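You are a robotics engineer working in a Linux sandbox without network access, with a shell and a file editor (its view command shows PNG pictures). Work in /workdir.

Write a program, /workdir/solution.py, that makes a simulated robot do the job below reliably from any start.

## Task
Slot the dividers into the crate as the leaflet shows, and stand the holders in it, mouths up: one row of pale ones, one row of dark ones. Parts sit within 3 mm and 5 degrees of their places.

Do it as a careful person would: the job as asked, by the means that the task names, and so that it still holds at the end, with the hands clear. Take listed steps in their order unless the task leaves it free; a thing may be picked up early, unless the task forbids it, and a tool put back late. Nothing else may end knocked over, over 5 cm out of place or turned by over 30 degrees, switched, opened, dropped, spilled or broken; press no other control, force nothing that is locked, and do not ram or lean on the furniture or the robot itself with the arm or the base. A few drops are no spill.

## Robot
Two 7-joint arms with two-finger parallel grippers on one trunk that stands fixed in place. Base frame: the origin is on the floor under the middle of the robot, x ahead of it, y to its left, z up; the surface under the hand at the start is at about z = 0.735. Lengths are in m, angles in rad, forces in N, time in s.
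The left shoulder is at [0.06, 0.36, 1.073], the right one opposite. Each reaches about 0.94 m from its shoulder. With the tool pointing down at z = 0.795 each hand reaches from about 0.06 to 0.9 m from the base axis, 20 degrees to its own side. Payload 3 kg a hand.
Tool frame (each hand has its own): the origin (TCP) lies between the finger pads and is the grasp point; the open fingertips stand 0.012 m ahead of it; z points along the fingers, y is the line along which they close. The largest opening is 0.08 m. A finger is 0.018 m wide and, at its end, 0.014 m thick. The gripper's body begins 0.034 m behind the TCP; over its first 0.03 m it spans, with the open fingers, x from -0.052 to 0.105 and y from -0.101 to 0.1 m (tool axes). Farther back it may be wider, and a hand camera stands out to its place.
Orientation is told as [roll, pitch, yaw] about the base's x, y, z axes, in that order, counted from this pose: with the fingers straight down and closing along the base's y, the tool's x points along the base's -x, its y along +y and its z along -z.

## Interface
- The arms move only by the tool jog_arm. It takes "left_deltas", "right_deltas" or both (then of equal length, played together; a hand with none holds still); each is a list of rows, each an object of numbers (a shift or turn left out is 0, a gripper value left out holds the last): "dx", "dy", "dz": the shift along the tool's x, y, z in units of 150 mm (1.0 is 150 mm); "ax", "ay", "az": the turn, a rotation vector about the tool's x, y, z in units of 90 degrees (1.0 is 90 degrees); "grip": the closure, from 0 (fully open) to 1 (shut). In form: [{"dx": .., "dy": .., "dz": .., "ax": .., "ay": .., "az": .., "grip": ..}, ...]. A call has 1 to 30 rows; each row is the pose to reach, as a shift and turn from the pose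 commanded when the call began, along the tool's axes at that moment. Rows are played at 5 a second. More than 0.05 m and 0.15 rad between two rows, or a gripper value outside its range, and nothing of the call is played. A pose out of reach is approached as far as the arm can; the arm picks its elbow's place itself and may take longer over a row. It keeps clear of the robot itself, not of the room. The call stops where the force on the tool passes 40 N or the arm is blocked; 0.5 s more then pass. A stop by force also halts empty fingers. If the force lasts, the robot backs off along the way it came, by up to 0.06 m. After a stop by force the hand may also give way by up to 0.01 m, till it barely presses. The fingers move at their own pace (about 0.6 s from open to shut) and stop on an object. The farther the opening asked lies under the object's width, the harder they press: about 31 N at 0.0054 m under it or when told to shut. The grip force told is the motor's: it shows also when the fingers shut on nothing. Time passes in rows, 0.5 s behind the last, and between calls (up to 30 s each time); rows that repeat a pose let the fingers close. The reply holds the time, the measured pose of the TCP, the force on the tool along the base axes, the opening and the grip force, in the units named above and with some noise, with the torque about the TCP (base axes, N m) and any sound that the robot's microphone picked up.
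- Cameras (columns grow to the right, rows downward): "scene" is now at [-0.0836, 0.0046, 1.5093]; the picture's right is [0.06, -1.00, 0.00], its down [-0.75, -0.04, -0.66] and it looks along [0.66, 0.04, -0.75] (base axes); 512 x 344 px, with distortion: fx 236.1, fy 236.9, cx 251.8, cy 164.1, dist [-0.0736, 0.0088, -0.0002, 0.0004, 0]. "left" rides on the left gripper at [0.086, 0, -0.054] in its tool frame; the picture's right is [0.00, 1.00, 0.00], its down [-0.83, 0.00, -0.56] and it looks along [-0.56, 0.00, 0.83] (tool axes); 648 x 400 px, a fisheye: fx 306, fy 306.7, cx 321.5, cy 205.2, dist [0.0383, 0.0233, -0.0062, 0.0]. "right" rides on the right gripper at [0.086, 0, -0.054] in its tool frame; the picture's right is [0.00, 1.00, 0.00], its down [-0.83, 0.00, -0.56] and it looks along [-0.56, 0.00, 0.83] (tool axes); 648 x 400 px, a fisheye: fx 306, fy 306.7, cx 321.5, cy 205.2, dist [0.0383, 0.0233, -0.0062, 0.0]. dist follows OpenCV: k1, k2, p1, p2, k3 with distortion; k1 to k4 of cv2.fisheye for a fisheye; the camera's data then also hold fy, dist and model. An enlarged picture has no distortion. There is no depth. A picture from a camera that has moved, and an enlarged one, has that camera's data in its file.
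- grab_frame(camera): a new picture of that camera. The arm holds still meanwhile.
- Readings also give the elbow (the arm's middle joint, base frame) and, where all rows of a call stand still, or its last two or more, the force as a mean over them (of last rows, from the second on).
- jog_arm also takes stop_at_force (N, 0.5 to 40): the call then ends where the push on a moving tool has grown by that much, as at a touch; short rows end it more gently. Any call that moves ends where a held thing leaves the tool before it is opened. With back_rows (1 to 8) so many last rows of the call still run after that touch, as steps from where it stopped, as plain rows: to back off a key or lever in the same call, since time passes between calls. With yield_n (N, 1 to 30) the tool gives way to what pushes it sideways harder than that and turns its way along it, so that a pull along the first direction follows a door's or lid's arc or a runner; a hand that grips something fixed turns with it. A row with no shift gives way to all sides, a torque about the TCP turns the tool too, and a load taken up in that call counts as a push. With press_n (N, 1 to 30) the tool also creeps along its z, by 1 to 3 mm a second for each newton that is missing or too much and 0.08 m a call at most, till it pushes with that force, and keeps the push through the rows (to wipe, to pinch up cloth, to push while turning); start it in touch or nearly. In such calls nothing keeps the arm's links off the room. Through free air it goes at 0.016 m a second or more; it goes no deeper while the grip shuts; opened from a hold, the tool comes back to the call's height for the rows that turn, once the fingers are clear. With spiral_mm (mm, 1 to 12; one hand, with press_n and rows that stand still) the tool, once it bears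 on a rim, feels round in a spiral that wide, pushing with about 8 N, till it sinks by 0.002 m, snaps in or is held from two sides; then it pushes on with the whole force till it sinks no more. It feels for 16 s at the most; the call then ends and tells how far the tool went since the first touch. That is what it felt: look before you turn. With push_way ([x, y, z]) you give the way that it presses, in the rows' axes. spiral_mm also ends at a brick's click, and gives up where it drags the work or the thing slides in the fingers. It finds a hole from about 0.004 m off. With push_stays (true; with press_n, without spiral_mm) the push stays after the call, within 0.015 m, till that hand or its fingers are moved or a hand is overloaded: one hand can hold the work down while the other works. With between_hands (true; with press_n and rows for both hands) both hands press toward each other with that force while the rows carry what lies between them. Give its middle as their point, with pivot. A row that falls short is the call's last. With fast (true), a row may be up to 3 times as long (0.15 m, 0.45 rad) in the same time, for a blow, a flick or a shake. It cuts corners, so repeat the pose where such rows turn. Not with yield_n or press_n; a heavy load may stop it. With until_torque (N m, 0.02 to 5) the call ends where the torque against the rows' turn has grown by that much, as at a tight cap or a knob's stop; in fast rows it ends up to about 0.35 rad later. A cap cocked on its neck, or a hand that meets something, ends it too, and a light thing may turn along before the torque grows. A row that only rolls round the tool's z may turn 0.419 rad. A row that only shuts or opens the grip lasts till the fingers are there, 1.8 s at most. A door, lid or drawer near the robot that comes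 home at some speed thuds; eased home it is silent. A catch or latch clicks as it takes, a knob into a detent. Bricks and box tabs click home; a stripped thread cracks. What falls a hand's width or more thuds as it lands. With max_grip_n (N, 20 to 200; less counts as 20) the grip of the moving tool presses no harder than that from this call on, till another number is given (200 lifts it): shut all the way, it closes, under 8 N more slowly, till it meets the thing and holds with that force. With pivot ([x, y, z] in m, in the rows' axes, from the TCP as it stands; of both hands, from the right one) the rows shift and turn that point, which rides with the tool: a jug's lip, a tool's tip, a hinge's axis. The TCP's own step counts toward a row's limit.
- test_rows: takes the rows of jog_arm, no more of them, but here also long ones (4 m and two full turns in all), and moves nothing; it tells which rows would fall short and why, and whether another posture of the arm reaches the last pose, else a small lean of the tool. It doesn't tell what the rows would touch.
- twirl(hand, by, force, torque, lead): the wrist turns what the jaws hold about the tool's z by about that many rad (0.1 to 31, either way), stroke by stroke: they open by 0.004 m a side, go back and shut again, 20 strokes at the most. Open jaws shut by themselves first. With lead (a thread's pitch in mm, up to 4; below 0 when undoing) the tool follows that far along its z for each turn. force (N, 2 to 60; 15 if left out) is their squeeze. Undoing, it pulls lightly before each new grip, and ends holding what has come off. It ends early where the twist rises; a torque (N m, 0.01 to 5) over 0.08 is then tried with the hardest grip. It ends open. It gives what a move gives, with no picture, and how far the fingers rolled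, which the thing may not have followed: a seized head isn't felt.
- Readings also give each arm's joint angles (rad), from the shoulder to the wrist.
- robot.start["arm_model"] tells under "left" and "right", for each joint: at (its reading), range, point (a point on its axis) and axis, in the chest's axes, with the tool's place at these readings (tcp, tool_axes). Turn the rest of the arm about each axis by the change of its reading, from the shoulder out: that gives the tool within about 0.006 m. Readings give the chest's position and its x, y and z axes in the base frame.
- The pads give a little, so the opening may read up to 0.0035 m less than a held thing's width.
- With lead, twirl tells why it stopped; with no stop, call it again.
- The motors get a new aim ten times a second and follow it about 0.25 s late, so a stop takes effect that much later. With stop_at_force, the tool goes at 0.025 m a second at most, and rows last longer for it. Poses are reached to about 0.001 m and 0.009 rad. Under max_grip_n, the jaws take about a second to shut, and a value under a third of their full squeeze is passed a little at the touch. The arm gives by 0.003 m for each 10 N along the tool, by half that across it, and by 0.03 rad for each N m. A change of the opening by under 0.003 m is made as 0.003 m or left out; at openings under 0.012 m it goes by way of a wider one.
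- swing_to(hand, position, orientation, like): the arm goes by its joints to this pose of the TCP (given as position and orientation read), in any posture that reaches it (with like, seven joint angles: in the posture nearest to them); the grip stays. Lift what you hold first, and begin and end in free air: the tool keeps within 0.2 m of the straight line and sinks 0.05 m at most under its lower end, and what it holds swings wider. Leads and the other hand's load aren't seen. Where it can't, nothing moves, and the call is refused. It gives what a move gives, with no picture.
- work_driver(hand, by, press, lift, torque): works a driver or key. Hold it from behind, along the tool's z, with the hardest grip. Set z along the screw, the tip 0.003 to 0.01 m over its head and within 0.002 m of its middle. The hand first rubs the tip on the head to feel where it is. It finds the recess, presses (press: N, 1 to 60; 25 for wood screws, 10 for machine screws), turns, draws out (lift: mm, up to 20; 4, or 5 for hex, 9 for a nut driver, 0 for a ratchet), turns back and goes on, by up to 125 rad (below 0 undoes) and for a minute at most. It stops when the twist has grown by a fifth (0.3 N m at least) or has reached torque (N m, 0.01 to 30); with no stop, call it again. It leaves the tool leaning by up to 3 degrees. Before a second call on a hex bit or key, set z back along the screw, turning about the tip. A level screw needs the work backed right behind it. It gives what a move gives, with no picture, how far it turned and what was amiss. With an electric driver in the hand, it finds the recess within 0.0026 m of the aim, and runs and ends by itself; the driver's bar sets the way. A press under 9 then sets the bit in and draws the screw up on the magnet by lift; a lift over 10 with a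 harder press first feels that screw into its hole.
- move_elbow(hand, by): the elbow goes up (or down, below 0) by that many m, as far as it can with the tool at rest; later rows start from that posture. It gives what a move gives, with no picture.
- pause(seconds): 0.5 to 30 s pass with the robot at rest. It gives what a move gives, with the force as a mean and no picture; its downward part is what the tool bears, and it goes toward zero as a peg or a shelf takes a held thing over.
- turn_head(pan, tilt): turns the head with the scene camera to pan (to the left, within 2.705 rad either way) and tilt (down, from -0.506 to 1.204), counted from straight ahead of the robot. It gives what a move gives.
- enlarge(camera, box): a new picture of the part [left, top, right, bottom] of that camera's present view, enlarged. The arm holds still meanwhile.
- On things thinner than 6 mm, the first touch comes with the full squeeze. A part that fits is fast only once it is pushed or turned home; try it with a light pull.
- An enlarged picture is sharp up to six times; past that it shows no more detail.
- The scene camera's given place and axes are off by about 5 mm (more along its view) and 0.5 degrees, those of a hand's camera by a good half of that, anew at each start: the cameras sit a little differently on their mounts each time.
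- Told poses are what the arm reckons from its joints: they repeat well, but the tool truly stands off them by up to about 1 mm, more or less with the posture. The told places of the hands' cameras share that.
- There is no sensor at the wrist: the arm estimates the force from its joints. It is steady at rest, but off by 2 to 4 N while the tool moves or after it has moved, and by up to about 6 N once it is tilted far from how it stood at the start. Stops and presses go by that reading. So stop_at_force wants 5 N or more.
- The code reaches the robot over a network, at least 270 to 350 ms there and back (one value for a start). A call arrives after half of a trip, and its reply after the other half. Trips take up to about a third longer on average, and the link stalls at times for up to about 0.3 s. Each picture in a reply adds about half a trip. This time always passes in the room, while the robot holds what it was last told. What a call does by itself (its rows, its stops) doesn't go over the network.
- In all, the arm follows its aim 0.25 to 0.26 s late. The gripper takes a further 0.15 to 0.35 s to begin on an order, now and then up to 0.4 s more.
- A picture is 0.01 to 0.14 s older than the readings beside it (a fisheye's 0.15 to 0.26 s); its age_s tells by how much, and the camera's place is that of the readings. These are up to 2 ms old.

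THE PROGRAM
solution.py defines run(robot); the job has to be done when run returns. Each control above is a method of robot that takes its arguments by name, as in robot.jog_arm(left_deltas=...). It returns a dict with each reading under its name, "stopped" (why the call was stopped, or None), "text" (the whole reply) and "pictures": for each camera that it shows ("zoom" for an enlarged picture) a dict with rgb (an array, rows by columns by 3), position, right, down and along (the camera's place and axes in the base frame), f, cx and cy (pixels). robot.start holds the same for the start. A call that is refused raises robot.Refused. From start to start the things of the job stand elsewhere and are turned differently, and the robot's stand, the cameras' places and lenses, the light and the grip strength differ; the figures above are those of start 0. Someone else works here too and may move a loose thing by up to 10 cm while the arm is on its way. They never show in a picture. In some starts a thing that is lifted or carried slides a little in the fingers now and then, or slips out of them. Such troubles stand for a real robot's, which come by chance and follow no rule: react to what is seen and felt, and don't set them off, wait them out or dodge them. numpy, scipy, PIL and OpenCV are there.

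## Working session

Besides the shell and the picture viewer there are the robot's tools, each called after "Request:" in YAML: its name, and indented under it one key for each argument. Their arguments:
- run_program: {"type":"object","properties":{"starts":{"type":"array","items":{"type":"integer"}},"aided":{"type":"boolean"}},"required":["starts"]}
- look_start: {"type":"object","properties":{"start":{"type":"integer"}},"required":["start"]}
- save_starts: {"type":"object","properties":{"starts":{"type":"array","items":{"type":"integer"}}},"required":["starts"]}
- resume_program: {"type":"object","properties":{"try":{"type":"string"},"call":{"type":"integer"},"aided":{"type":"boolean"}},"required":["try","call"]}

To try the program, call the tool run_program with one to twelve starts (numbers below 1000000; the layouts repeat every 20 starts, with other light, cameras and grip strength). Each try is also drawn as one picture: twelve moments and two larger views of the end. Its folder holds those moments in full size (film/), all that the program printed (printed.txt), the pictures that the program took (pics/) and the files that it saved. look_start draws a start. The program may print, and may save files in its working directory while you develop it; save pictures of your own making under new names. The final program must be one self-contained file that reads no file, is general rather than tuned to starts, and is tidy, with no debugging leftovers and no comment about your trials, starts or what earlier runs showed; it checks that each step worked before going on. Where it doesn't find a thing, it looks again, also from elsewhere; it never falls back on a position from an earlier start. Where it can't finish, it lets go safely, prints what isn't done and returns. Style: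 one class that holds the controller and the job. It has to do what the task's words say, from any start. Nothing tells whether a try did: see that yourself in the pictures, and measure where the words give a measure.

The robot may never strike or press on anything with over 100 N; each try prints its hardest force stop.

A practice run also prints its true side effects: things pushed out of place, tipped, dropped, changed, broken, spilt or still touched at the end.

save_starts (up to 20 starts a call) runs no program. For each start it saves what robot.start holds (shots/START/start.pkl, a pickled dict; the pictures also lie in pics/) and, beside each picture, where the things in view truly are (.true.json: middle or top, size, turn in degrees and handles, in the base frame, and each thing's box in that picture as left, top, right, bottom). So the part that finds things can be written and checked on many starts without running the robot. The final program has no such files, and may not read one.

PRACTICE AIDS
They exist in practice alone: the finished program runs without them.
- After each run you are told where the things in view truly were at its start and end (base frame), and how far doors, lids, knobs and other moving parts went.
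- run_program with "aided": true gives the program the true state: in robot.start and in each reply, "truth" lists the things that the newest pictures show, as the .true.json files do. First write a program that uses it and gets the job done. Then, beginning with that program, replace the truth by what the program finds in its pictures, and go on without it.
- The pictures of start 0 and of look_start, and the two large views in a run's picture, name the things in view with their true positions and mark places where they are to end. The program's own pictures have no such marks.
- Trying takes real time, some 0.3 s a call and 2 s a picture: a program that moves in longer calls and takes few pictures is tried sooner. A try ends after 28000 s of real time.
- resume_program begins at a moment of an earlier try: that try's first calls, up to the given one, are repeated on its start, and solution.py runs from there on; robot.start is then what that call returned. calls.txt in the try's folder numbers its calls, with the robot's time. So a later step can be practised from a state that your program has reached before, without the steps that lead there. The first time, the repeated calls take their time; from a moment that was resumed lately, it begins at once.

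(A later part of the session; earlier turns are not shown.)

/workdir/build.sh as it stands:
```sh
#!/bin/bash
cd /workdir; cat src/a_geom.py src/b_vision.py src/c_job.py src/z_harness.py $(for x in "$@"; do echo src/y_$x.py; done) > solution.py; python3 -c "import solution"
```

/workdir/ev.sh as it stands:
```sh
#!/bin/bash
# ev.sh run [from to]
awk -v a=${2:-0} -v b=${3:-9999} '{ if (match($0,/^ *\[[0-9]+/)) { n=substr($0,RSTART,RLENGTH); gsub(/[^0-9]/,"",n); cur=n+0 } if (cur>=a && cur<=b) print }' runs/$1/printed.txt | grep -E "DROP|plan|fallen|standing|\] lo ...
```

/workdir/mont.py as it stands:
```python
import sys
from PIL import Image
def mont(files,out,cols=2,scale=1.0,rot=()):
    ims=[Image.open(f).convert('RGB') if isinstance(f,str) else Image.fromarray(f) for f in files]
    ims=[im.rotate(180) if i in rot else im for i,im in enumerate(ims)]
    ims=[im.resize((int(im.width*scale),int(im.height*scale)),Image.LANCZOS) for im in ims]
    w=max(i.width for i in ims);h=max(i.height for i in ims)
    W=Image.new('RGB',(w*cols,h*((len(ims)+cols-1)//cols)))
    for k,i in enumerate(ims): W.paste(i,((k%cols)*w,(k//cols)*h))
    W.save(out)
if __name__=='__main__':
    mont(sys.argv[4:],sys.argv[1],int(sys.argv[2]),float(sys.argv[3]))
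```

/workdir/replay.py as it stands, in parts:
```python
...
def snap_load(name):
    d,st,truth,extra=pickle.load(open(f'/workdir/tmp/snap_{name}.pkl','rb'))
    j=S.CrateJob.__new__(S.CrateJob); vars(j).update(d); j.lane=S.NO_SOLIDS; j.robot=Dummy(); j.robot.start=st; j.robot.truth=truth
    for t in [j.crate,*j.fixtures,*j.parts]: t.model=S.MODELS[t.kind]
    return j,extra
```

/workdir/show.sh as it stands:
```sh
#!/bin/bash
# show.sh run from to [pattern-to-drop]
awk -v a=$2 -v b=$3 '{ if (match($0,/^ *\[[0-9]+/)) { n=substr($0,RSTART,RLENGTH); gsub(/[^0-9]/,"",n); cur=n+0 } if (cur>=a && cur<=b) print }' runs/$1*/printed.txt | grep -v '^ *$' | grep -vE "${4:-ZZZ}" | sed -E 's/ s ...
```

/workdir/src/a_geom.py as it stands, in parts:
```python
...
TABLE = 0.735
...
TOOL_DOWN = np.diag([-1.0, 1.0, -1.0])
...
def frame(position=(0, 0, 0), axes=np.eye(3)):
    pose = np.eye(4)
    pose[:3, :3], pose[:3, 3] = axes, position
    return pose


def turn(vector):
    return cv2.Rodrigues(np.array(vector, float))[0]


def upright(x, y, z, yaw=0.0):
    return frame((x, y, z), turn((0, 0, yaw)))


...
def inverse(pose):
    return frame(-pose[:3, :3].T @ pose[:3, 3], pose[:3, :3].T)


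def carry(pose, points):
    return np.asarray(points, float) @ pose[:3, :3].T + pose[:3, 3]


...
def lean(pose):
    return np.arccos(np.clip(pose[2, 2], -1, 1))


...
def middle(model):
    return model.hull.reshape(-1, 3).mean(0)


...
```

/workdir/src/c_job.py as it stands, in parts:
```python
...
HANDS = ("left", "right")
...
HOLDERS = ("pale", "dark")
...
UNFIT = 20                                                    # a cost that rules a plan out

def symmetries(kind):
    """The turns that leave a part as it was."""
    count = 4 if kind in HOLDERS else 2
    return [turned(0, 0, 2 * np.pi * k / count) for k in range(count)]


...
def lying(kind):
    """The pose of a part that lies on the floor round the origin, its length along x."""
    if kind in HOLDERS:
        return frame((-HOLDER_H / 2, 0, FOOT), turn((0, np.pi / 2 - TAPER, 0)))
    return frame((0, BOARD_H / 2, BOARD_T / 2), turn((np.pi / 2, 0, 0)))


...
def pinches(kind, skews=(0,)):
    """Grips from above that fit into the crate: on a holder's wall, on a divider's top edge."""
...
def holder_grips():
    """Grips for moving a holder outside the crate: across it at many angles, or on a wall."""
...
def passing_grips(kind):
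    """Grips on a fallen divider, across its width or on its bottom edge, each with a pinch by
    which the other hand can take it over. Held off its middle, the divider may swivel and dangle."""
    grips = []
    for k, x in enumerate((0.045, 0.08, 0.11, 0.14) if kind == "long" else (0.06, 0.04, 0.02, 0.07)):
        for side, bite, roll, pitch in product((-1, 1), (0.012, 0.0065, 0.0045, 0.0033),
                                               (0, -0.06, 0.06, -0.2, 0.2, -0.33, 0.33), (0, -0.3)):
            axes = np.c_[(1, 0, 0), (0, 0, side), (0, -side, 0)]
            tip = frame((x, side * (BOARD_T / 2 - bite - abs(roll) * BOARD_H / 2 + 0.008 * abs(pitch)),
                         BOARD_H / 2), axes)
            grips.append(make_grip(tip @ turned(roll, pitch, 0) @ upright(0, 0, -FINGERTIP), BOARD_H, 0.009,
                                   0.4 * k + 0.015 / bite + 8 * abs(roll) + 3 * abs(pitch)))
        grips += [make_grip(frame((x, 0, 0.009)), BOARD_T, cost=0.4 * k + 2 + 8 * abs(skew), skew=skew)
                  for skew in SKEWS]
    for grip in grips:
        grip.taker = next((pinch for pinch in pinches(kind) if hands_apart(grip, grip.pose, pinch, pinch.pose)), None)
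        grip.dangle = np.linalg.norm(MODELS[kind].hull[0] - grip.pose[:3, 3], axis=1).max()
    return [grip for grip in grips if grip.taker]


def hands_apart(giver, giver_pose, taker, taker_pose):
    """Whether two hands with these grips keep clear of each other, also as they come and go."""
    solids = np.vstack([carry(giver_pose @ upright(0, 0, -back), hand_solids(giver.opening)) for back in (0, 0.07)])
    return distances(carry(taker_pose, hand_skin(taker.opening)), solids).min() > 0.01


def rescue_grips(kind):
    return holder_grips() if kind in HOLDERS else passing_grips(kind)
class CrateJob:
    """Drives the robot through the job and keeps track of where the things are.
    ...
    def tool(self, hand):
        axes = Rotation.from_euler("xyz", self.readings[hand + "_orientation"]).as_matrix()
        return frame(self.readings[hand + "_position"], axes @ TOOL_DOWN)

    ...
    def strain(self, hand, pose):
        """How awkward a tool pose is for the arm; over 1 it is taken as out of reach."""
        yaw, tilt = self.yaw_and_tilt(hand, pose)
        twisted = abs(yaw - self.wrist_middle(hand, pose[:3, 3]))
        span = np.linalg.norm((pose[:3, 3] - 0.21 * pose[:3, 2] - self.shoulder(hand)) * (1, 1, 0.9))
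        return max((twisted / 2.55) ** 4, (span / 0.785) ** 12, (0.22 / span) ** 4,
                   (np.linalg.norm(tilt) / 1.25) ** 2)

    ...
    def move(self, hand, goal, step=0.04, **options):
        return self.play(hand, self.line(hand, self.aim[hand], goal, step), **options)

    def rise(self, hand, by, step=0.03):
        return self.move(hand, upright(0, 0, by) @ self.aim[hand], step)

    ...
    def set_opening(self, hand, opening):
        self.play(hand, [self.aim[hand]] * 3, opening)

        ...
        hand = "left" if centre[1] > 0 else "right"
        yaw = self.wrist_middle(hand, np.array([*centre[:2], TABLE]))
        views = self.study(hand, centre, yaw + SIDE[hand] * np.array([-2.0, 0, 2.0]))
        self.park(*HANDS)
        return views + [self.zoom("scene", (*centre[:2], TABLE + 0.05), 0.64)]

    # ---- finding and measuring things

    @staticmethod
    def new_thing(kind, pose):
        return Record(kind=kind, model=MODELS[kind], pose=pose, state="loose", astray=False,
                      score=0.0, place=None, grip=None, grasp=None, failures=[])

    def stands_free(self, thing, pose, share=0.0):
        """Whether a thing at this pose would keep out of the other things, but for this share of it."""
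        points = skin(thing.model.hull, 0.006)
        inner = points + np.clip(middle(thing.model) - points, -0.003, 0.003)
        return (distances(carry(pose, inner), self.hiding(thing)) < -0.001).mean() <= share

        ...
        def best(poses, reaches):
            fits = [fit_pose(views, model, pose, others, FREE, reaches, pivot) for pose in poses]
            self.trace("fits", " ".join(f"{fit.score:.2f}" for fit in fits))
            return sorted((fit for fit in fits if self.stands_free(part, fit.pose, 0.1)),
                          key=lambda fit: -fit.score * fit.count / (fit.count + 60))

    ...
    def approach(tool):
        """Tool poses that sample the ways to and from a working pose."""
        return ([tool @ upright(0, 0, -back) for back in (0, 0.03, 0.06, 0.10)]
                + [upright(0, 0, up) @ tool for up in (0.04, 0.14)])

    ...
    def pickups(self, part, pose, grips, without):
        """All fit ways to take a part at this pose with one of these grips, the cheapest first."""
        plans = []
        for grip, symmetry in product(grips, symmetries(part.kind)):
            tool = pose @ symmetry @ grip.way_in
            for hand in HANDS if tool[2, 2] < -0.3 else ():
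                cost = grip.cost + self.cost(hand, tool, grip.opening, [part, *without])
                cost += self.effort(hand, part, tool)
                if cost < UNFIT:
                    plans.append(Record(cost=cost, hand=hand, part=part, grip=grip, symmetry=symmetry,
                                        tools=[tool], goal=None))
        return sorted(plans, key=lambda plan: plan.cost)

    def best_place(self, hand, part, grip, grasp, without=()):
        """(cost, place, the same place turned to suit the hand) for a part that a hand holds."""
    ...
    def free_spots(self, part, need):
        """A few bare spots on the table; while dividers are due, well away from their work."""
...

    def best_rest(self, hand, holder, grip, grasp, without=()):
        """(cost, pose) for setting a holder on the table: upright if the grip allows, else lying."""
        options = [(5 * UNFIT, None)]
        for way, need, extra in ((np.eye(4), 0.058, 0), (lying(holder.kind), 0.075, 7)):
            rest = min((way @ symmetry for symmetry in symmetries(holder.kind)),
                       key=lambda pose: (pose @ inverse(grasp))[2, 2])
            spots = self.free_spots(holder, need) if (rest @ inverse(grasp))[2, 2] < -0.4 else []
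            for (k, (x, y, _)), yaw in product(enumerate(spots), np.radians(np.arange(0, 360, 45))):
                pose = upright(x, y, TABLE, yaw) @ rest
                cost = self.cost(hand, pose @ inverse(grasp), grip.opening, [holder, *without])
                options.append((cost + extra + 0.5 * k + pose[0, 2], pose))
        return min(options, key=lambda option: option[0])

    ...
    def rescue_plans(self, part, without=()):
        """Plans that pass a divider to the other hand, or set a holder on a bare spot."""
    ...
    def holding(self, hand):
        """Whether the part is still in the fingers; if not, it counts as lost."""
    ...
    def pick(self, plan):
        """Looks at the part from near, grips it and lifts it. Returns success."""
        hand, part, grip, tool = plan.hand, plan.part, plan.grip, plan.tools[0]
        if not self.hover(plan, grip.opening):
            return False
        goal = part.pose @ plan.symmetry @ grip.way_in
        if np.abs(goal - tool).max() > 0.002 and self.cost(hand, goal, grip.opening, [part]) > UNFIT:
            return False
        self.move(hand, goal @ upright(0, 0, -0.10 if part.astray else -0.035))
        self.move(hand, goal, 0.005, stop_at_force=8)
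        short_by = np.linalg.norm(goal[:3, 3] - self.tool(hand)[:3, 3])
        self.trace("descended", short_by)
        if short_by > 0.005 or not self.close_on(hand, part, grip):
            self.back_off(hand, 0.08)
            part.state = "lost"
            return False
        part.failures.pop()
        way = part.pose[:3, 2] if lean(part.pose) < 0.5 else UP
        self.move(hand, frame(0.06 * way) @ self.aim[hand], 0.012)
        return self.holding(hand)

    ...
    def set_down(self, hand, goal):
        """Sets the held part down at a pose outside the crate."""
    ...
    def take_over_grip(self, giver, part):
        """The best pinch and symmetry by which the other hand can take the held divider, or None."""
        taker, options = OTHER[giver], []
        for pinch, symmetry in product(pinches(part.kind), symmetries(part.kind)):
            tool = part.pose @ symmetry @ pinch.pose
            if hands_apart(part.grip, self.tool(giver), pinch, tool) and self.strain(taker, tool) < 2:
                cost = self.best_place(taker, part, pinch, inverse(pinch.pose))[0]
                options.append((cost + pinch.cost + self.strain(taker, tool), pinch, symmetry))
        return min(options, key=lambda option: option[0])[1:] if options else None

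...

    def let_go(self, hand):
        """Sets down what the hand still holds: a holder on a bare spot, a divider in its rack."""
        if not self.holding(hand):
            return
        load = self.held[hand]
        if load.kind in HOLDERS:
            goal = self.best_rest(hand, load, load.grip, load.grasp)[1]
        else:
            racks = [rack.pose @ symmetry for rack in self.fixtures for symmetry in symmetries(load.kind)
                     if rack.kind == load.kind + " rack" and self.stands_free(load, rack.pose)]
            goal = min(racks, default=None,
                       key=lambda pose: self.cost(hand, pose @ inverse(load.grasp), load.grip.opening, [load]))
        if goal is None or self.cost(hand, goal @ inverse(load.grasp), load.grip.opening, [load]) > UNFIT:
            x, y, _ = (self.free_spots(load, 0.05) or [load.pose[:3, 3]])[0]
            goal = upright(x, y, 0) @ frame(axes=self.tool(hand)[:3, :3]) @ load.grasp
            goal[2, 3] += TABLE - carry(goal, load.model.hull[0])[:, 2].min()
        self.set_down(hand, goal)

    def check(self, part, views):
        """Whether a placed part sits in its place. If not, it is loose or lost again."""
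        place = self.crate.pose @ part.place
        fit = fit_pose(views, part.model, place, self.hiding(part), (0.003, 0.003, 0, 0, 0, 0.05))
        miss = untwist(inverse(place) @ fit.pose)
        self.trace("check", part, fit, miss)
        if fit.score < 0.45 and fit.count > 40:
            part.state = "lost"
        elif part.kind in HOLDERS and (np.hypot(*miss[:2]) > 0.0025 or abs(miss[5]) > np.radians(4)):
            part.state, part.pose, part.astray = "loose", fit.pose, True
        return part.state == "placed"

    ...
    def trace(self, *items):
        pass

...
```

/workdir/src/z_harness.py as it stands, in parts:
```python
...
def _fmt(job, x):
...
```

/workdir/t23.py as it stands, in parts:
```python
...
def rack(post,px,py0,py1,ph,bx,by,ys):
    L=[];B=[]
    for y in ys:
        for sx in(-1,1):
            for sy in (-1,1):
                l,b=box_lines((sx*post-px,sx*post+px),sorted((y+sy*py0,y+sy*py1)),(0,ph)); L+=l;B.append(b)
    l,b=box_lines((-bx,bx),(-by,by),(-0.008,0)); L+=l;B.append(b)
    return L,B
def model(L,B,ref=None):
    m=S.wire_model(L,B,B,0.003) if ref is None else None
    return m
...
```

```bash
cd /workdir && cp src/c_job.py tmp/c_job_before_fix1.py && python3 - <<'EOF'
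p='src/c_job.py'; s=open(p).read()
def rep(a,b,n=1):
    global s
    assert s.count(a)==n,(s.count(a),a)
    s=s.replace(a,b)
rep('''        grip.taker = next((pinch for pinch in pinches(kind) if hands_apart(grip, grip.pose, pinch, pinch.pose)), None)
''','''        grip.taker = next((pinch for pinch in pinches(kind) if hand_gap(grip, grip.pose, pinch, pinch.pose) > 0.01), None)
''')
rep('''def hands_apart(giver, giver_pose, taker, taker_pose):
    """Whether two hands with these grips keep clear of each other, also as they come and go."""''','''def hand_gap(giver, giver_pose, taker, taker_pose):
    """How near two hands with these grips come to each other, also as they come and go."""''')
rep('''solids).min() > 0.01


def rescue_grips''','''solids).min()


def rescue_grips''')
rep('''            if hands_apart(part.grip, self.tool(giver), pinch, tool) and self.strain(taker, tool) < 2:
                cost = self.best_place(taker, part, pinch, inverse(pinch.pose))[0]
                options.append((cost + pinch.cost + self.strain(taker, tool), pinch, symmetry))
''','''            gap, strain = hand_gap(part.grip, self.tool(giver), pinch, tool), self.strain(taker, tool)
            if gap > 0.003 and strain < 2:
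                cost = self.best_place(taker, part, pinch, inverse(pinch.pose))[0]
                options.append((cost + pinch.cost + strain + 500 * max(0, 0.01 - gap), pinch, symmetry))
''')
a=s.index('    def best_rest('); b=s.index('    @staticmethod\n    def meeting')
s=s[:a]+'''    def rests(self, holder, upright_too, without=()):
        """(cost, pose) for the ways to leave a holder on the table: upright, or else lying so that
        a slanting grip can stand it up next."""
        slanting = [grip for grip in holder_grips() if np.isclose(grip.pose[2, 2], -np.sqrt(0.5))]
        rests = []
        for (k, (x, y, _)), yaw in product(enumerate(self.free_spots(holder, 0.058 if upright_too else 0.075)),
                                           np.radians(np.arange(0, 360, 45))):
            pose = upright(x, y, TABLE, yaw)
            if upright_too:
                rests.append((0.5 * k, pose))
            else:
                rests += [(4 + 0.5 * k + plan.cost, pose @ lying(holder.kind))
                          for plan in self.pickups(holder, pose @ lying(holder.kind), slanting, without)[:1]]
        return rests

    def best_rest(self, hand, holder, grip, grasp, rests, without=()):
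        """(cost, pose): the one of these rests that suits a grip best."""
        options = [(5 * UNFIT, None)]
        for extra, rest in rests:
            pose = min((rest @ symmetry for symmetry in symmetries(holder.kind)),
                       key=lambda pose: round((pose @ inverse(grasp))[2, 2], 3))
            if (pose @ inverse(grasp))[2, 2] < -0.4:
                options.append((extra + self.cost(hand, pose @ inverse(grasp), grip.opening, [holder, *without]), pose))
        return min(options, key=lambda option: option[0])

'''+s[b:]
open(p,'w').write(s)
EOF
grep -n "best_rest\|rescue_grips\|rescue_plans" src/c_job.py
```

```text
94:def rescue_grips(kind):
735:    def best_rest(self, hand, holder, grip, grasp, rests, without=()):
757:    def rescue_plans(self, part, without=()):
759:        plans = self.pickups(part, part.pose, rescue_grips(part.kind), without)[:24]
766:                cost, plan.goal = self.best_rest(plan.hand, part, grip, inverse(grip.pose), without)
782:            plans = self.pickups(part, frame(shift) @ flat, rescue_grips(part.kind), without)
832:        return ([plan for holder in blocking for plan in self.rescue_plans(holder)]
839:        direct, rescue, drag = self.direct_plans, self.rescue_plans, self.drag_plans
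1077:            goal = self.best_rest(hand, load, load.grip, load.grasp)[1]
```

```bash
cd /workdir && python3 - <<'EOF'
p='src/c_job.py'; s=open(p).read()
def rep(a,b,n=1):
    global s
    assert s.count(a)==n,(s.count(a),a)
    s=s.replace(a,b)
a=s.index('    def rests('); b=s.index('    @staticmethod\n    def meeting')
s=s[:a]+'''    def rests(self, holder, without=()):
        """(cost, pose) for the ways to leave a holder on the table: upright, or else lying so that
        a slanting grip can stand it up next."""
        standing, roomy = ([(0.5 * k, upright(x, y, TABLE, yaw))
                            for k, (x, y, _) in enumerate(self.free_spots(holder, need))
                            for yaw in np.radians(np.arange(0, 360, 45))] for need in (0.058, 0.075))
        slanting = [grip for grip in holder_grips() if np.isclose(grip.pose[2, 2], -np.sqrt(0.5))]
        return standing + [(4 + cost + plan.cost, pose @ lying(holder.kind)) for cost, pose in roomy
                           for plan in self.pickups(holder, pose @ lying(holder.kind), slanting, without)[:1]]

    def best_rest(self, hand, part, grip, grasp, rests, without=()):
        """(cost, pose): the one of these rests, turned to suit the hand, that is best for a grip."""
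        options = [(5 * UNFIT, None)]
        for (cost, rest), symmetry in product(rests, symmetries(part.kind)):
            tool = rest @ symmetry @ inverse(grasp)
            if tool[2, 2] < -0.4 and (part.kind not in HOLDERS or lean(rest) > 0.1 or symmetry[0, 0] == 1):
                options.append((cost + self.cost(hand, tool, grip.opening, [part, *without]), rest @ symmetry))
        return min(options, key=lambda option: option[0])

'''+s[b:]
open(p,'w').write(s)
EOF
```

```text
(no output)
```

```bash
cd /workdir && python3 - <<'EOF'
p='src/c_job.py'; s=open(p).read()
def rep(a,b,n=1):
    global s
    assert s.count(a)==n,(s.count(a),a)
    s=s.replace(a,b)
a=s.index('    def rests('); b=s.index('    @staticmethod\n    def meeting')
s=s[:a]+'''    def bare_poses(self, part, need, count):
        """(cost, pose) for frames on the bare spots, each turned `count` times by 45 degrees."""
        return [(0.5 * k, upright(x, y, TABLE, turns * np.pi / 4))
                for k, (x, y, _) in enumerate(self.free_spots(part, need)) for turns in range(count)]

    def holder_rests(self, holder, without=()):
        """(cost, pose) for the ways to leave a holder on the table: upright, or else lying so that
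        a slanting grip can stand it up next."""
        slanting = [grip for grip in holder_grips() if np.isclose(grip.pose[2, 2], -np.sqrt(0.5))]
        rests = self.bare_poses(holder, 0.058, 2)
        for cost, spot in self.bare_poses(holder, 0.075, 8):
            pose = spot @ lying(holder.kind)
            rests += [(4 + cost + plan.cost, pose) for plan in self.pickups(holder, pose, slanting, without)[:1]]
        return rests

    def best_rest(self, hand, part, grip, grasp, rests, without=()):
        """(cost, pose): the one of these rests that is best for a grip, turned to suit the hand."""
        options = [(9 * UNFIT, None)]
        for (cost, rest), symmetry in product(rests, symmetries(part.kind)):
            tool = rest @ symmetry @ inverse(grasp)
            if from_above(tool):
                options.append((cost + self.cost(hand, tool, grip.opening, [part, *without]), rest @ symmetry))
        return min(options, key=lambda option: option[0])

'''+s[b:]
rep('''def symmetries(kind):''','''def from_above(tool):
    return tool[2, 2] < -0.35


def symmetries(kind):''')
rep("for hand in HANDS if tool[2, 2] < -0.3 else ():","for hand in HANDS if from_above(tool) else ():")
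rep('''        plans = self.pickups(part, part.pose, rescue_grips(part.kind), without)[:24]
        for plan in plans:
''','''        pickups = self.pickups(part, part.pose, rescue_grips(part.kind), without)
        plans = [plan for stands_it_up in (True, False)
                 for plan in [plan for plan in pickups if from_above(plan.grip.pose) == stands_it_up][:20]]
        rests = self.holder_rests(part, without) if plans and part.kind in HOLDERS else []
        for plan in plans:
''')
rep("self.best_rest(plan.hand, part, grip, inverse(grip.pose), without)","self.best_rest(plan.hand, part, grip, inverse(grip.pose), rests, without)")
a=s.index('    def let_go('); b=s.index('    def check(')
s=s[:a]+'''    def let_go(self, hand):
        """Sets down what the hand still holds: a holder on a bare spot and a divider in its rack,
        or else where it was taken from, or wherever there is room for it as it hangs."""
        if not self.holding(hand):
            return
        load = self.held[hand]
        rests = (self.holder_rests(load) if load.kind in HOLDERS else
                 [(0, rack.pose) for rack in self.fixtures if rack.kind == load.kind + " rack"])
        hanging = frame(axes=TOOL_DOWN) @ load.grasp
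        corners = carry(hanging, load.model.hull[0])
        hanging[:3, 3] -= *corners[:, :2].mean(0), corners[:, 2].min()
        rests += [(10 + cost, spot @ hanging) for cost, spot in self.bare_poses(load, 0.05, 8)]
        rests = [(cost, pose) for cost, pose in rests if self.stands_free(load, pose)] + [(8, load.source)]
        goal = self.best_rest(hand, load, load.grip, load.grasp, rests)[1]
        self.set_down(hand, load.source if goal is None else goal)

'''+s[b:]
rep("score=0.0, place=None, grip=None, grasp=None, failures=[])","score=0.0, source=pose, place=None, grip=None, grasp=None, failures=[])")
rep('''        part.failures.pop()
''','''        part.failures.pop()
        part.source = part.pose
''')
open(p,'w').write(s)
EOF
./build.sh && cp runs/018_start9/snap_700.pkl tmp/snap_l1.pkl && cp runs/018_start9/snap_643.pkl tmp/snap_l2.pkl && cp runs/018_start9/snap_664.pkl tmp/snap_l3.pkl && cp runs/018_start18/snap_431.pkl tmp/snap_l4.pkl && cp runs/018_start18/snap_484.pkl tmp/snap_l5.pkl && cat > t33.py <<'EOF'
from replay import *
import time
for name in sys.argv[1:]:
    j,_=snap_load(name)
    for p in [p for p in j.parts if p.astray and p.state=='loose']:
        for step in range(3):
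            t=time.time()
            pl=sorted(j.rescue_plans(p),key=lambda q:q.cost)
            print(name,step,p.kind,S.carry(p.pose,S.middle(p.model)).round(3),'z',p.pose[:3,2].round(2),len(pl),'upright',sum(S.lean(q.goal)<0.1 for q in pl),round(time.time()-t),'s')
            if not pl: break
            q=pl[0]
            print('    ',q.hand,round(q.cost,1),S._fmt(j,q.grip),'strain',[round(j.strain(q.hand,j.approach(t)[3]),2) for t in q.tools])
            p.pose=q.goal
            if S.lean(q.goal)<0.1: break
EOF
python3 t33.py l1 l2 l3 l4 l5
```

```text
l1 0 pale [0.424 0.408 0.767] z [-1.   -0.    0.06] 9 upright 0 0 s
     left 8.9 grip[[7.0, 0.0, 60.0] z[-1.0, 0.0, -0.0] w64 sk0.0] strain [np.float64(0.11), np.float64(0.3)]
l1 1 pale [0.344 0.309 0.767] z [-0.71 -0.71  0.05] 40 upright 20 1 s
     left 2.8 grip[[9.0, 0.0, 101.0] z[-0.57, 0.0, -0.82] w68 sk0.0] strain [np.float64(0.53), np.float64(0.29)]
l2 0 pale [0.235 0.303 0.767] z [-0.71  0.7   0.05] 12 upright 1 0 s
     right 4.1 grip[[14.0, 0.0, 95.0] z[-0.91, 0.0, -0.42] w67 sk0.0] strain [np.float64(0.77), np.float64(0.82)]
l3 0 pale [0.366 0.467 0.767] z [-1.   -0.    0.05] 7 upright 0 0 s
     left 8.9 grip[[7.0, 0.0, 60.0] z[-1.0, 0.0, -0.0] w64 sk0.0] strain [np.float64(0.18), np.float64(0.26)]
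l3 1 pale [0.364 0.329 0.767] z [0.   1.   0.05] 22 upright 10 1 s
     left 2.6 grip[[14.0, 0.0, 98.0] z[-0.82, 0.0, -0.57] w67 sk0.0] strain [np.float64(0.2), np.float64(0.59)]
l4 0 pale [0.404 0.452 0.766] z [-0.9  -0.43  0.05] 12 upright 8 1 s
     right 3.7 grip[[9.0, 0.0, 101.0] z[-0.57, 0.0, -0.82] w68 sk0.0] strain [np.float64(0.52), np.float64(0.24)]
l5 0 pale [0.381 0.399 0.766] z [-1.    0.    0.05] 14 upright 7 1 s
     right 3.9 grip[[22.0, 0.0, 92.0] z[-0.57, 0.0, -0.82] w67 sk0.0] strain [np.float64(0.73), np.float64(0.24)]
```

```bash
cd /workdir && ./build.sh resume && echo /workdir/runs/018_start9/snap_265.pkl > tmp/resume.txt && head -3 runs/018_start9/calls.txt && sed -n 263,268p runs/018_start9/calls.txt | cut -c1-120; ls runs | tail -12
```

```text
1 2.9 s jog_arm
2 6.2 s jog_arm
3 6.5 s enlarge
263 603.8 s jog_arm
264 607.6 s jog_arm
265 608.0 s enlarge
266 642.4 s jog_arm
267 642.8 s test_rows
268 646.8 s jog_arm
017_start40
017_start41
017_start42
017_start43
017_start44
017_start45
018_start12
018_start14
018_start18
018_start21
018_start7
018_start9
```

Request:
resume_program:
  try: "018_start9"
  call: 265
  aided: true

```text
start 9: the program ran to its end; ended at 710 s after 52 calls; force stops 0; side effects: none; picture: runs/019_start9/film.png
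truly, at the start (base frame, m): carrying crate middle [0.457, 0.002, 0.77], turned -87.0 degrees; long divider middle [0.285, 0.0, 0.772], turned -90.0 degrees; short divider middle [0.49, -0.25, 0.772], turned 0.0 degrees; short divider middle [0.49, -0.305, 0.772], turned 0.0 degrees; short divider middle [0.49, -0.36, 0.772], turned 0.0 degrees; bare holder middle [0.411, 0.492, 0.794], turned -66.0 degrees; bare holder middle [0.305, 0.243, 0.794], turned -1.0 degrees; bare holder middle [0.625, 0.201, 0.794], turned -92.0 degrees; bare holder middle [0.402, -0.451, 0.794], turned 22.0 degrees; stained holder middle [0.344, 0.369, 0.794], turned -60.0 degrees; stained holder middle [0.505, 0.26, 0.794], turned -54.0 degrees; stained holder middle [0.608, 0.42, 0.794], turned -29.0 degrees; stained holder middle [0.326, -0.273, 0.794], turned -35.0 degrees; leaflet middle [0.74, -0.091, 0.868], turned -82.0 degrees; marker pen middle [0.79, -0.44, 0.744], turned -65.0 degrees
truly, at the end (base frame, m): carrying crate middle [0.456, 0.002, 0.77], turned -87.0 degrees; long divider middle [0.457, 0.002, 0.772], turned -87.0 degrees; short divider middle [0.46, -0.074, 0.772], turned -177.0 degrees; short divider middle [0.453, 0.078, 0.772], turned -177.0 degrees; short divider middle [0.49, -0.36, 0.772], turned 0.0 degrees; bare holder middle [0.411, 0.492, 0.794], turned -66.0 degrees; bare holder middle [0.305, 0.243, 0.794], turned -1.0 degrees; bare holder middle [0.625, 0.201, 0.794], turned -92.0 degrees; bare holder middle [0.402, -0.451, 0.794], turned 22.0 degrees; stained holder middle [0.344, 0.369, 0.794], turned -60.0 degrees; stained holder middle [0.505, 0.26, 0.794], turned -54.0 degrees; stained holder middle [0.608, 0.42, 0.794], turned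 -29.0 degrees; stained holder middle [0.325, -0.272, 0.794], turned -33.0 degrees
```

```bash
cd /workdir && ./ev.sh 019_start9 && echo /workdir/runs/018_start18/snap_431.pkl > tmp/resume.txt
```

```text
[2] plan short(0.495,-0.303,0.764 y158.8 l90.1 t90) right 10.3 grip[[20,8,29] z[0,-1,0] w58 sk0 taker-0.056]
real 144 cpu 7 calls 52                                                                                                                     
```

Request:
resume_program:
  try: "018_start18"
  call: 431
  aided: true

```text
start 18: the program ran to its end; ended at 1136 s after 58 calls; force stops 0; side effects: none; picture: runs/020_start18/film.png
truly, at the start (base frame, m): carrying crate middle [0.51, 0.105, 0.77], turned -86.0 degrees; long divider middle [0.385, 0.15, 0.772], turned -90.0 degrees; short divider middle [0.59, -0.1, 0.772], turned 0.0 degrees; short divider middle [0.59, -0.155, 0.772], turned 0.0 degrees; short divider middle [0.59, -0.21, 0.772], turned 0.0 degrees; bare holder middle [0.417, 0.414, 0.794], turned 2.0 degrees; bare holder middle [0.499, 0.563, 0.794], turned -59.0 degrees; bare holder middle [0.697, 0.332, 0.794], turned 169.0 degrees; bare holder middle [0.382, -0.173, 0.794], turned 82.0 degrees; stained holder middle [0.383, 0.595, 0.794], turned 169.0 degrees; stained holder middle [0.519, 0.432, 0.794], turned -74.0 degrees; stained holder middle [0.655, 0.477, 0.794], turned -64.0 degrees; stained holder middle [0.638, -0.319, 0.794], turned 177.0 degrees
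truly, at the end (base frame, m): carrying crate middle [0.51, 0.105, 0.77], turned -86.0 degrees; long divider middle [0.511, 0.105, 0.772], turned -86.0 degrees; short divider middle [0.516, 0.029, 0.772], turned -177.0 degrees; short divider middle [0.506, 0.181, 0.772], turned -177.0 degrees; short divider middle [0.51, 0.105, 0.772], turned -176.0 degrees; bare holder middle [0.542, 0.22, 0.802], turned 3.0 degrees; bare holder middle [0.546, 0.145, 0.802], turned -87.0 degrees; bare holder middle [0.697, 0.332, 0.794], turned 169.0 degrees; bare holder middle [0.621, 0.602, 0.794], turned 136.0 degrees; stained holder middle [0.383, 0.595, 0.794], turned 169.0 degrees; stained holder middle [0.544, 0.366, 0.767], turned -67.0 degrees; stained holder middle [0.655, 0.477, 0.794], turned -64.0 degrees; stained holder middle [0.638, -0.319, 0.794], turned 177.0 degrees
```

```bash
cd /workdir && ./ev.sh 020_start18; ./ev.sh 018_start18 340 441;  ./show.sh 018_start18 411 425 | cut -c1-110
```

```text
[10] plan pale(0.404,0.452,0.766 y-152.4 l86.9 t0) left 8.9 grip[[7,0,88] z[-1,0,-0] w66 sk0]
[23] standing pale(0.496,0.485,0.794 y24 l0 t0)
[33] fallen dark(0.544,0.366,0.767 y-56.7 l87.3 t87) fit[s0.70 n796]
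real 205 cpu 44 calls 58                                                                                                                    
   [360] TEXT ['heard: thud']
[361] DROP m[478,359.6,979.9]
[362] lost pale(0.461,0.333,0.940 y147.9 l0.2 t0) 0.0000
[373] standing pale(0.450,0.352,0.794 y65.7 l0 t0)
   [408] TEXT ['heard: thud']
[409] DROP m[486.6,412.5,981.2]
[410] lost pale(0.516,0.424,0.940 y-68.4 l0.2 t87) 0.0000
[431] fallen pale(0.404,0.452,0.766 y-152.4 l86.9 t87) fit[s0.75 n704]
[441] plan pale(0.404,0.452,0.766 y-152.4 l86.9 t87) left 8.3 grip[[7,0,88] z[-1,0,-0] w66 sk0]
[421] crate crate(0.510,0.105,0.770 y-86.5 l0.0 err 0.5,-0.3,0.0 -0.5d t0) 0.84 m[0.3,0.1,-0.1,2.5,0.5,0.4]
[421] update pale(0.697,0.332,0.794 y80.1 l0.0 err 0.4,-0.2,-0.0 1.1d t0) 0.74 m[-0.1,0.1,0.5,-0.5,-0.0,-1.2]
[421] update pale(0.621,0.601,0.794 y-45.2 l0.0 err 0.4,-0.6,0.0 -1.2d t0) 0.81 m[0.0,-0.1,0.2,0.2,-0.8,-4.8]
[421] update dark(0.655,0.476,0.794 y26.7 l0.0 err 0.2,-0.6,0.0 0.7d t0) 0.78 m[-0.1,-0.0,0.2,1.4,-0.4,0.0]
[421] update dark(0.519,0.431,0.794 y16.3 l0.0 err 1.6,-0.5,0.0 -2.7d t0) 0.76 m[-2.0,0.1,0.1,-0.3,-0.0,53.1]
[421] update dark(0.639,-0.320,0.794 y86.0 l0.0 err 0.8,-1.5,-0.0 -1.0d t0) 0.72 m[-0.1,-0.0,0.5,-0.4,0.3,0.2]
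[421] update dark(0.383,0.595,0.794 y78.5 l0.0 err -0.2,-0.1,0.0 -0.5d t0) 0.83 m[-0.1,0.0,0.4,0.0,0.3,0.3]
```

View /workdir/runs/020_start18/film.png

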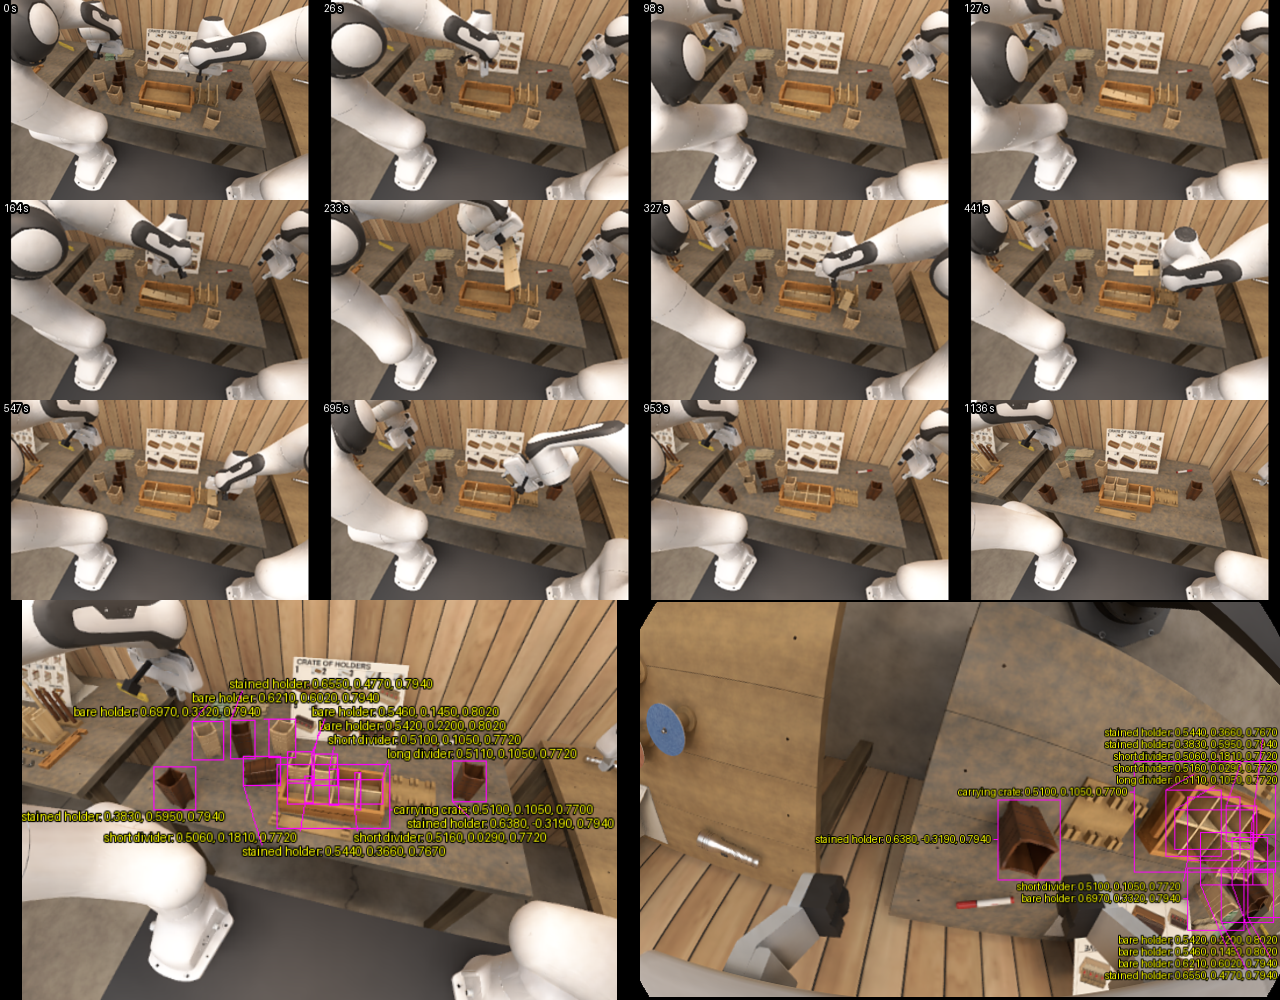

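```bash
cd /workdir && cat > src/y_topple.py <<'EOF'

# dev: topples holders on purpose, without the dividers, to practise standing them up
def _snap(job):
    _pickle.dump(({k: v for k, v in vars(job).items() if k != "robot"}, dict(job.robot.start), job.robot.truth, None), open(f"snap_{job.robot.n}.pkl", "wb"))
_pick, _find_lost, _next_plan, _fill = CrateJob.pick, CrateJob.find_lost, CrateJob.next_plan, CrateJob.fill
def _fill_topple(job, kinds):
    if "long" in kinds:
        job.fixtures += [p for p in job.parts if p.kind not in HOLDERS]; job.parts = [p for p in job.parts if p.kind in HOLDERS]
        job.picks = 0; job.rng = np.random.default_rng(int(abs(job.robot.start["left_position"][0]) * 1e4) + 3)
        return True
    return _fill(job, kinds)
def _pick_topple(job, plan):
    ok = _pick(job, plan); hand = plan.hand
    if ok and plan.goal is None and not hasattr(plan.part, "was_toppled"):
        job.picks += 1; plan.part.was_toppled = True
        if job.picks in (1, 2, 4, 5, 6):
            job.rise(hand, 0.09)
            a = job.rng.uniform(0, 2 * np.pi)
            job.move(hand, frame(job.aim[hand][:3, 3], turn((0.6 * np.cos(a), 0.6 * np.sin(a), 0)) @ job.aim[hand][:3, :3]))
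            job.set_opening(hand, 0.03); job.set_opening(hand, 0); job.trace("DROP", job.tool(hand)[:3, 3])
            job.holding(hand)
            return False
    return ok
def _find_t(job):
    _snap(job); return _find_lost(job)
def _next_t(job, kind):
    if any(p.astray and p.state == "loose" for p in job.parts): _snap(job)
    return _next_plan(job, kind)
CrateJob.pick, CrateJob.find_lost, CrateJob.next_plan, CrateJob.fill = _pick_topple, _find_t, _next_t, _fill_topple
EOF
./build.sh topple
```

```text
(no output)
```

Request:
run_program:
  starts: [9,18,3,11]
  aided: true

```text
start 9: the program ran to its end; ended at 1037 s after 465 calls; force stops 0; side effects: cr bare is still touched; picture: runs/021_start9/film.png
truly, at the start (base frame, m): carrying crate middle [0.457, 0.002, 0.77], turned -87.0 degrees; long divider middle [0.285, 0.0, 0.772], turned -90.0 degrees; short divider middle [0.49, -0.25, 0.772], turned 0.0 degrees; short divider middle [0.49, -0.305, 0.772], turned 0.0 degrees; short divider middle [0.49, -0.36, 0.772], turned 0.0 degrees; bare holder middle [0.411, 0.492, 0.794], turned -66.0 degrees; bare holder middle [0.305, 0.243, 0.794], turned -1.0 degrees; bare holder middle [0.625, 0.201, 0.794], turned -92.0 degrees; bare holder middle [0.402, -0.451, 0.794], turned 22.0 degrees; stained holder middle [0.344, 0.369, 0.794], turned -60.0 degrees; stained holder middle [0.505, 0.26, 0.794], turned -54.0 degrees; stained holder middle [0.608, 0.42, 0.794], turned -29.0 degrees; stained holder middle [0.326, -0.273, 0.794], turned -35.0 degrees; leaflet middle [0.74, -0.091, 0.868], turned -82.0 degrees; marker pen middle [0.79, -0.44, 0.744], turned -65.0 degrees
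truly, at the end (base frame, m): carrying crate middle [0.457, 0.002, 0.77], turned -87.0 degrees; long divider middle [0.285, 0.0, 0.772], turned -90.0 degrees; short divider middle [0.49, -0.25, 0.772], turned 0.0 degrees; short divider middle [0.49, -0.305, 0.772], turned 0.0 degrees; short divider middle [0.49, -0.36, 0.772], turned 0.0 degrees; bare holder middle [0.489, 0.119, 0.802], turned -177.0 degrees; bare holder middle [0.205, 0.282, 0.77], turned 145.0 degrees; bare holder middle [0.756, 0.158, 0.769], turned -107.0 degrees; bare holder middle [0.501, -0.11, 0.802], turned -177.0 degrees; stained holder middle [0.344, 0.369, 0.794], turned -60.0 degrees; stained holder middle [0.505, 0.26, 0.794], turned -54.0 degrees; stained holder middle [0.608, 0.42, 0.794], turned -29.0 degrees; stained holder middle [0.326, -0.273, 0.794], turned -35.0 degrees

start 18: the program ran to its end; ended at 657 s after 153 calls; force stops 0; side effects: cr bare on the floor; picture: runs/021_start18/film.png
truly, at the start (base frame, m): carrying crate middle [0.51, 0.105, 0.77], turned -86.0 degrees; long divider middle [0.385, 0.15, 0.772], turned -90.0 degrees; short divider middle [0.59, -0.1, 0.772], turned 0.0 degrees; short divider middle [0.59, -0.155, 0.772], turned 0.0 degrees; short divider middle [0.59, -0.21, 0.772], turned 0.0 degrees; bare holder middle [0.417, 0.414, 0.794], turned 2.0 degrees; bare holder middle [0.499, 0.563, 0.794], turned -59.0 degrees; bare holder middle [0.697, 0.332, 0.794], turned 169.0 degrees; bare holder middle [0.382, -0.173, 0.794], turned 82.0 degrees; stained holder middle [0.383, 0.595, 0.794], turned 169.0 degrees; stained holder middle [0.519, 0.432, 0.794], turned -74.0 degrees; stained holder middle [0.655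, 0.477, 0.794], turned -64.0 degrees; stained holder middle [0.638, -0.319, 0.794], turned 177.0 degrees
truly, at the end (base frame, m): carrying crate middle [0.51, 0.105, 0.77], turned -86.0 degrees; long divider middle [0.385, 0.15, 0.772], turned -90.0 degrees; short divider middle [0.59, -0.1, 0.772], turned 0.0 degrees; short divider middle [0.59, -0.155, 0.772], turned 0.0 degrees; short divider middle [0.59, -0.21, 0.772], turned 0.0 degrees; bare holder middle [0.121, 0.298, 0.032], turned 28.0 degrees; bare holder middle [0.499, 0.563, 0.794], turned -59.0 degrees; bare holder middle [0.697, 0.332, 0.794], turned 169.0 degrees; bare holder middle [0.382, -0.173, 0.794], turned 82.0 degrees; stained holder middle [0.383, 0.595, 0.794], turned 169.0 degrees; stained holder middle [0.519, 0.432, 0.794], turned -74.0 degrees; stained holder middle [0.655, 0.477, 0.794], turned -64.0 degrees; stained holder middle [0.638, -0.319, 0.794], turned 177.0 degrees

start 3: the program ran to its end; ended at 1681 s after 584 calls; force stops 0; side effects: cr stained on the floor; cr bare was dropped, not set down; cr bare was dropped, not set down; cr stained was dropped, not set down; cr bare was dropped, not set down; cr stained was dropped, not set down; picture: runs/021_start3/film.png
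truly, at the start (base frame, m): carrying crate middle [0.646, 0.077, 0.77], turned -78.0 degrees; long divider middle [0.435, 0.1, 0.772], turned -90.0 degrees; short divider middle [0.64, -0.15, 0.772], turned 0.0 degrees; short divider middle [0.64, -0.205, 0.772], turned 0.0 degrees; short divider middle [0.64, -0.26, 0.772], turned 0.0 degrees; bare holder middle [0.568, 0.329, 0.794], turned -168.0 degrees; bare holder middle [0.589, 0.484, 0.794], turned 74.0 degrees; bare holder middle [0.67, 0.333, 0.794], turned 12.0 degrees; bare holder middle [0.459, -0.345, 0.794], turned -157.0 degrees; stained holder middle [0.455, 0.581, 0.794], turned -78.0 degrees; stained holder middle [0.435, 0.43, 0.794], turned -32.0 degrees; stained holder middle [0.724, 0.499, 0.794], turned 163.0 degrees; stained holder middle [0.456, -0.157, 0.794], turned 95.0 degrees
truly, at the end (base frame, m): carrying crate middle [0.646, 0.077, 0.77], turned -78.0 degrees; long divider middle [0.435, 0.1, 0.772], turned -90.0 degrees; short divider middle [0.64, -0.15, 0.772], turned 0.0 degrees; short divider middle [0.64, -0.205, 0.772], turned 0.0 degrees; short divider middle [0.64, -0.26, 0.772], turned 0.0 degrees; bare holder middle [0.675, 0.123, 0.802], turned 102.0 degrees; bare holder middle [0.66, 0.197, 0.802], turned -78.0 degrees; bare holder middle [0.692, 0.048, 0.802], turned -78.0 degrees; bare holder middle [0.706, -0.027, 0.802], turned -78.0 degrees; stained holder middle [0.633, -0.042, 0.802], turned -168.0 degrees; stained holder middle [0.735, 0.354, 0.794], turned 90.0 degrees; stained holder middle [0.724, 0.499, 0.794], turned 163.0 degrees; stained holder middle [0.269, 0.282, 0.032], turned 45.0 degrees

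start 11: the program ran to its end; ended at 2852 s after 609 calls; force stops 0; side effects: cr bare on the floor; picture: runs/021_start11/film.png
truly, at the start (base frame, m): carrying crate middle [0.513, -0.024, 0.77], turned -91.0 degrees; long divider middle [0.385, -0.05, 0.772], turned -90.0 degrees; short divider middle [0.59, -0.3, 0.772], turned 0.0 degrees; short divider middle [0.59, -0.355, 0.772], turned 0.0 degrees; short divider middle [0.59, -0.41, 0.772], turned 0.0 degrees; bare holder middle [0.36, 0.195, 0.794], turned 73.0 degrees; bare holder middle [0.525, 0.38, 0.794], turned -41.0 degrees; bare holder middle [0.715, 0.11, 0.794], turned -8.0 degrees; bare holder middle [0.404, -0.455, 0.794], turned -42.0 degrees; stained holder middle [0.38, 0.313, 0.794], turned 135.0 degrees; stained holder middle [0.575, 0.234, 0.794], turned -72.0 degrees; stained holder middle [0.716, 0.336, 0.794], turned -65.0 degrees; stained holder middle [0.677, -0.118, 0.794], turned 118.0 degrees; leaflet middle [0.87, -0.117, 0.868], turned -91.0 degrees
truly, at the end (base frame, m): carrying crate middle [0.513, -0.024, 0.77], turned -91.0 degrees; long divider middle [0.385, -0.05, 0.772], turned -90.0 degrees; short divider middle [0.59, -0.3, 0.772], turned 0.0 degrees; short divider middle [0.59, -0.355, 0.772], turned 0.0 degrees; short divider middle [0.59, -0.41, 0.772], turned 0.0 degrees; bare holder middle [0.554, 0.089, 0.802], turned -91.0 degrees; bare holder middle [0.715, 0.11, 0.794], turned -8.0 degrees; stained holder middle [0.38, 0.313, 0.794], turned 135.0 degrees; stained holder middle [0.421, -0.294, 0.794], turned -135.0 degrees; stained holder middle [0.716, 0.336, 0.794], turned -65.0 degrees; stained holder middle [0.677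, -0.118, 0.794], turned 118.0 degrees; marker pen middle [0.89, -0.49, 0.744], turned -65.0 degrees; leaflet middle [0.87, -0.117, 0.868], turned -91.0 degrees
```

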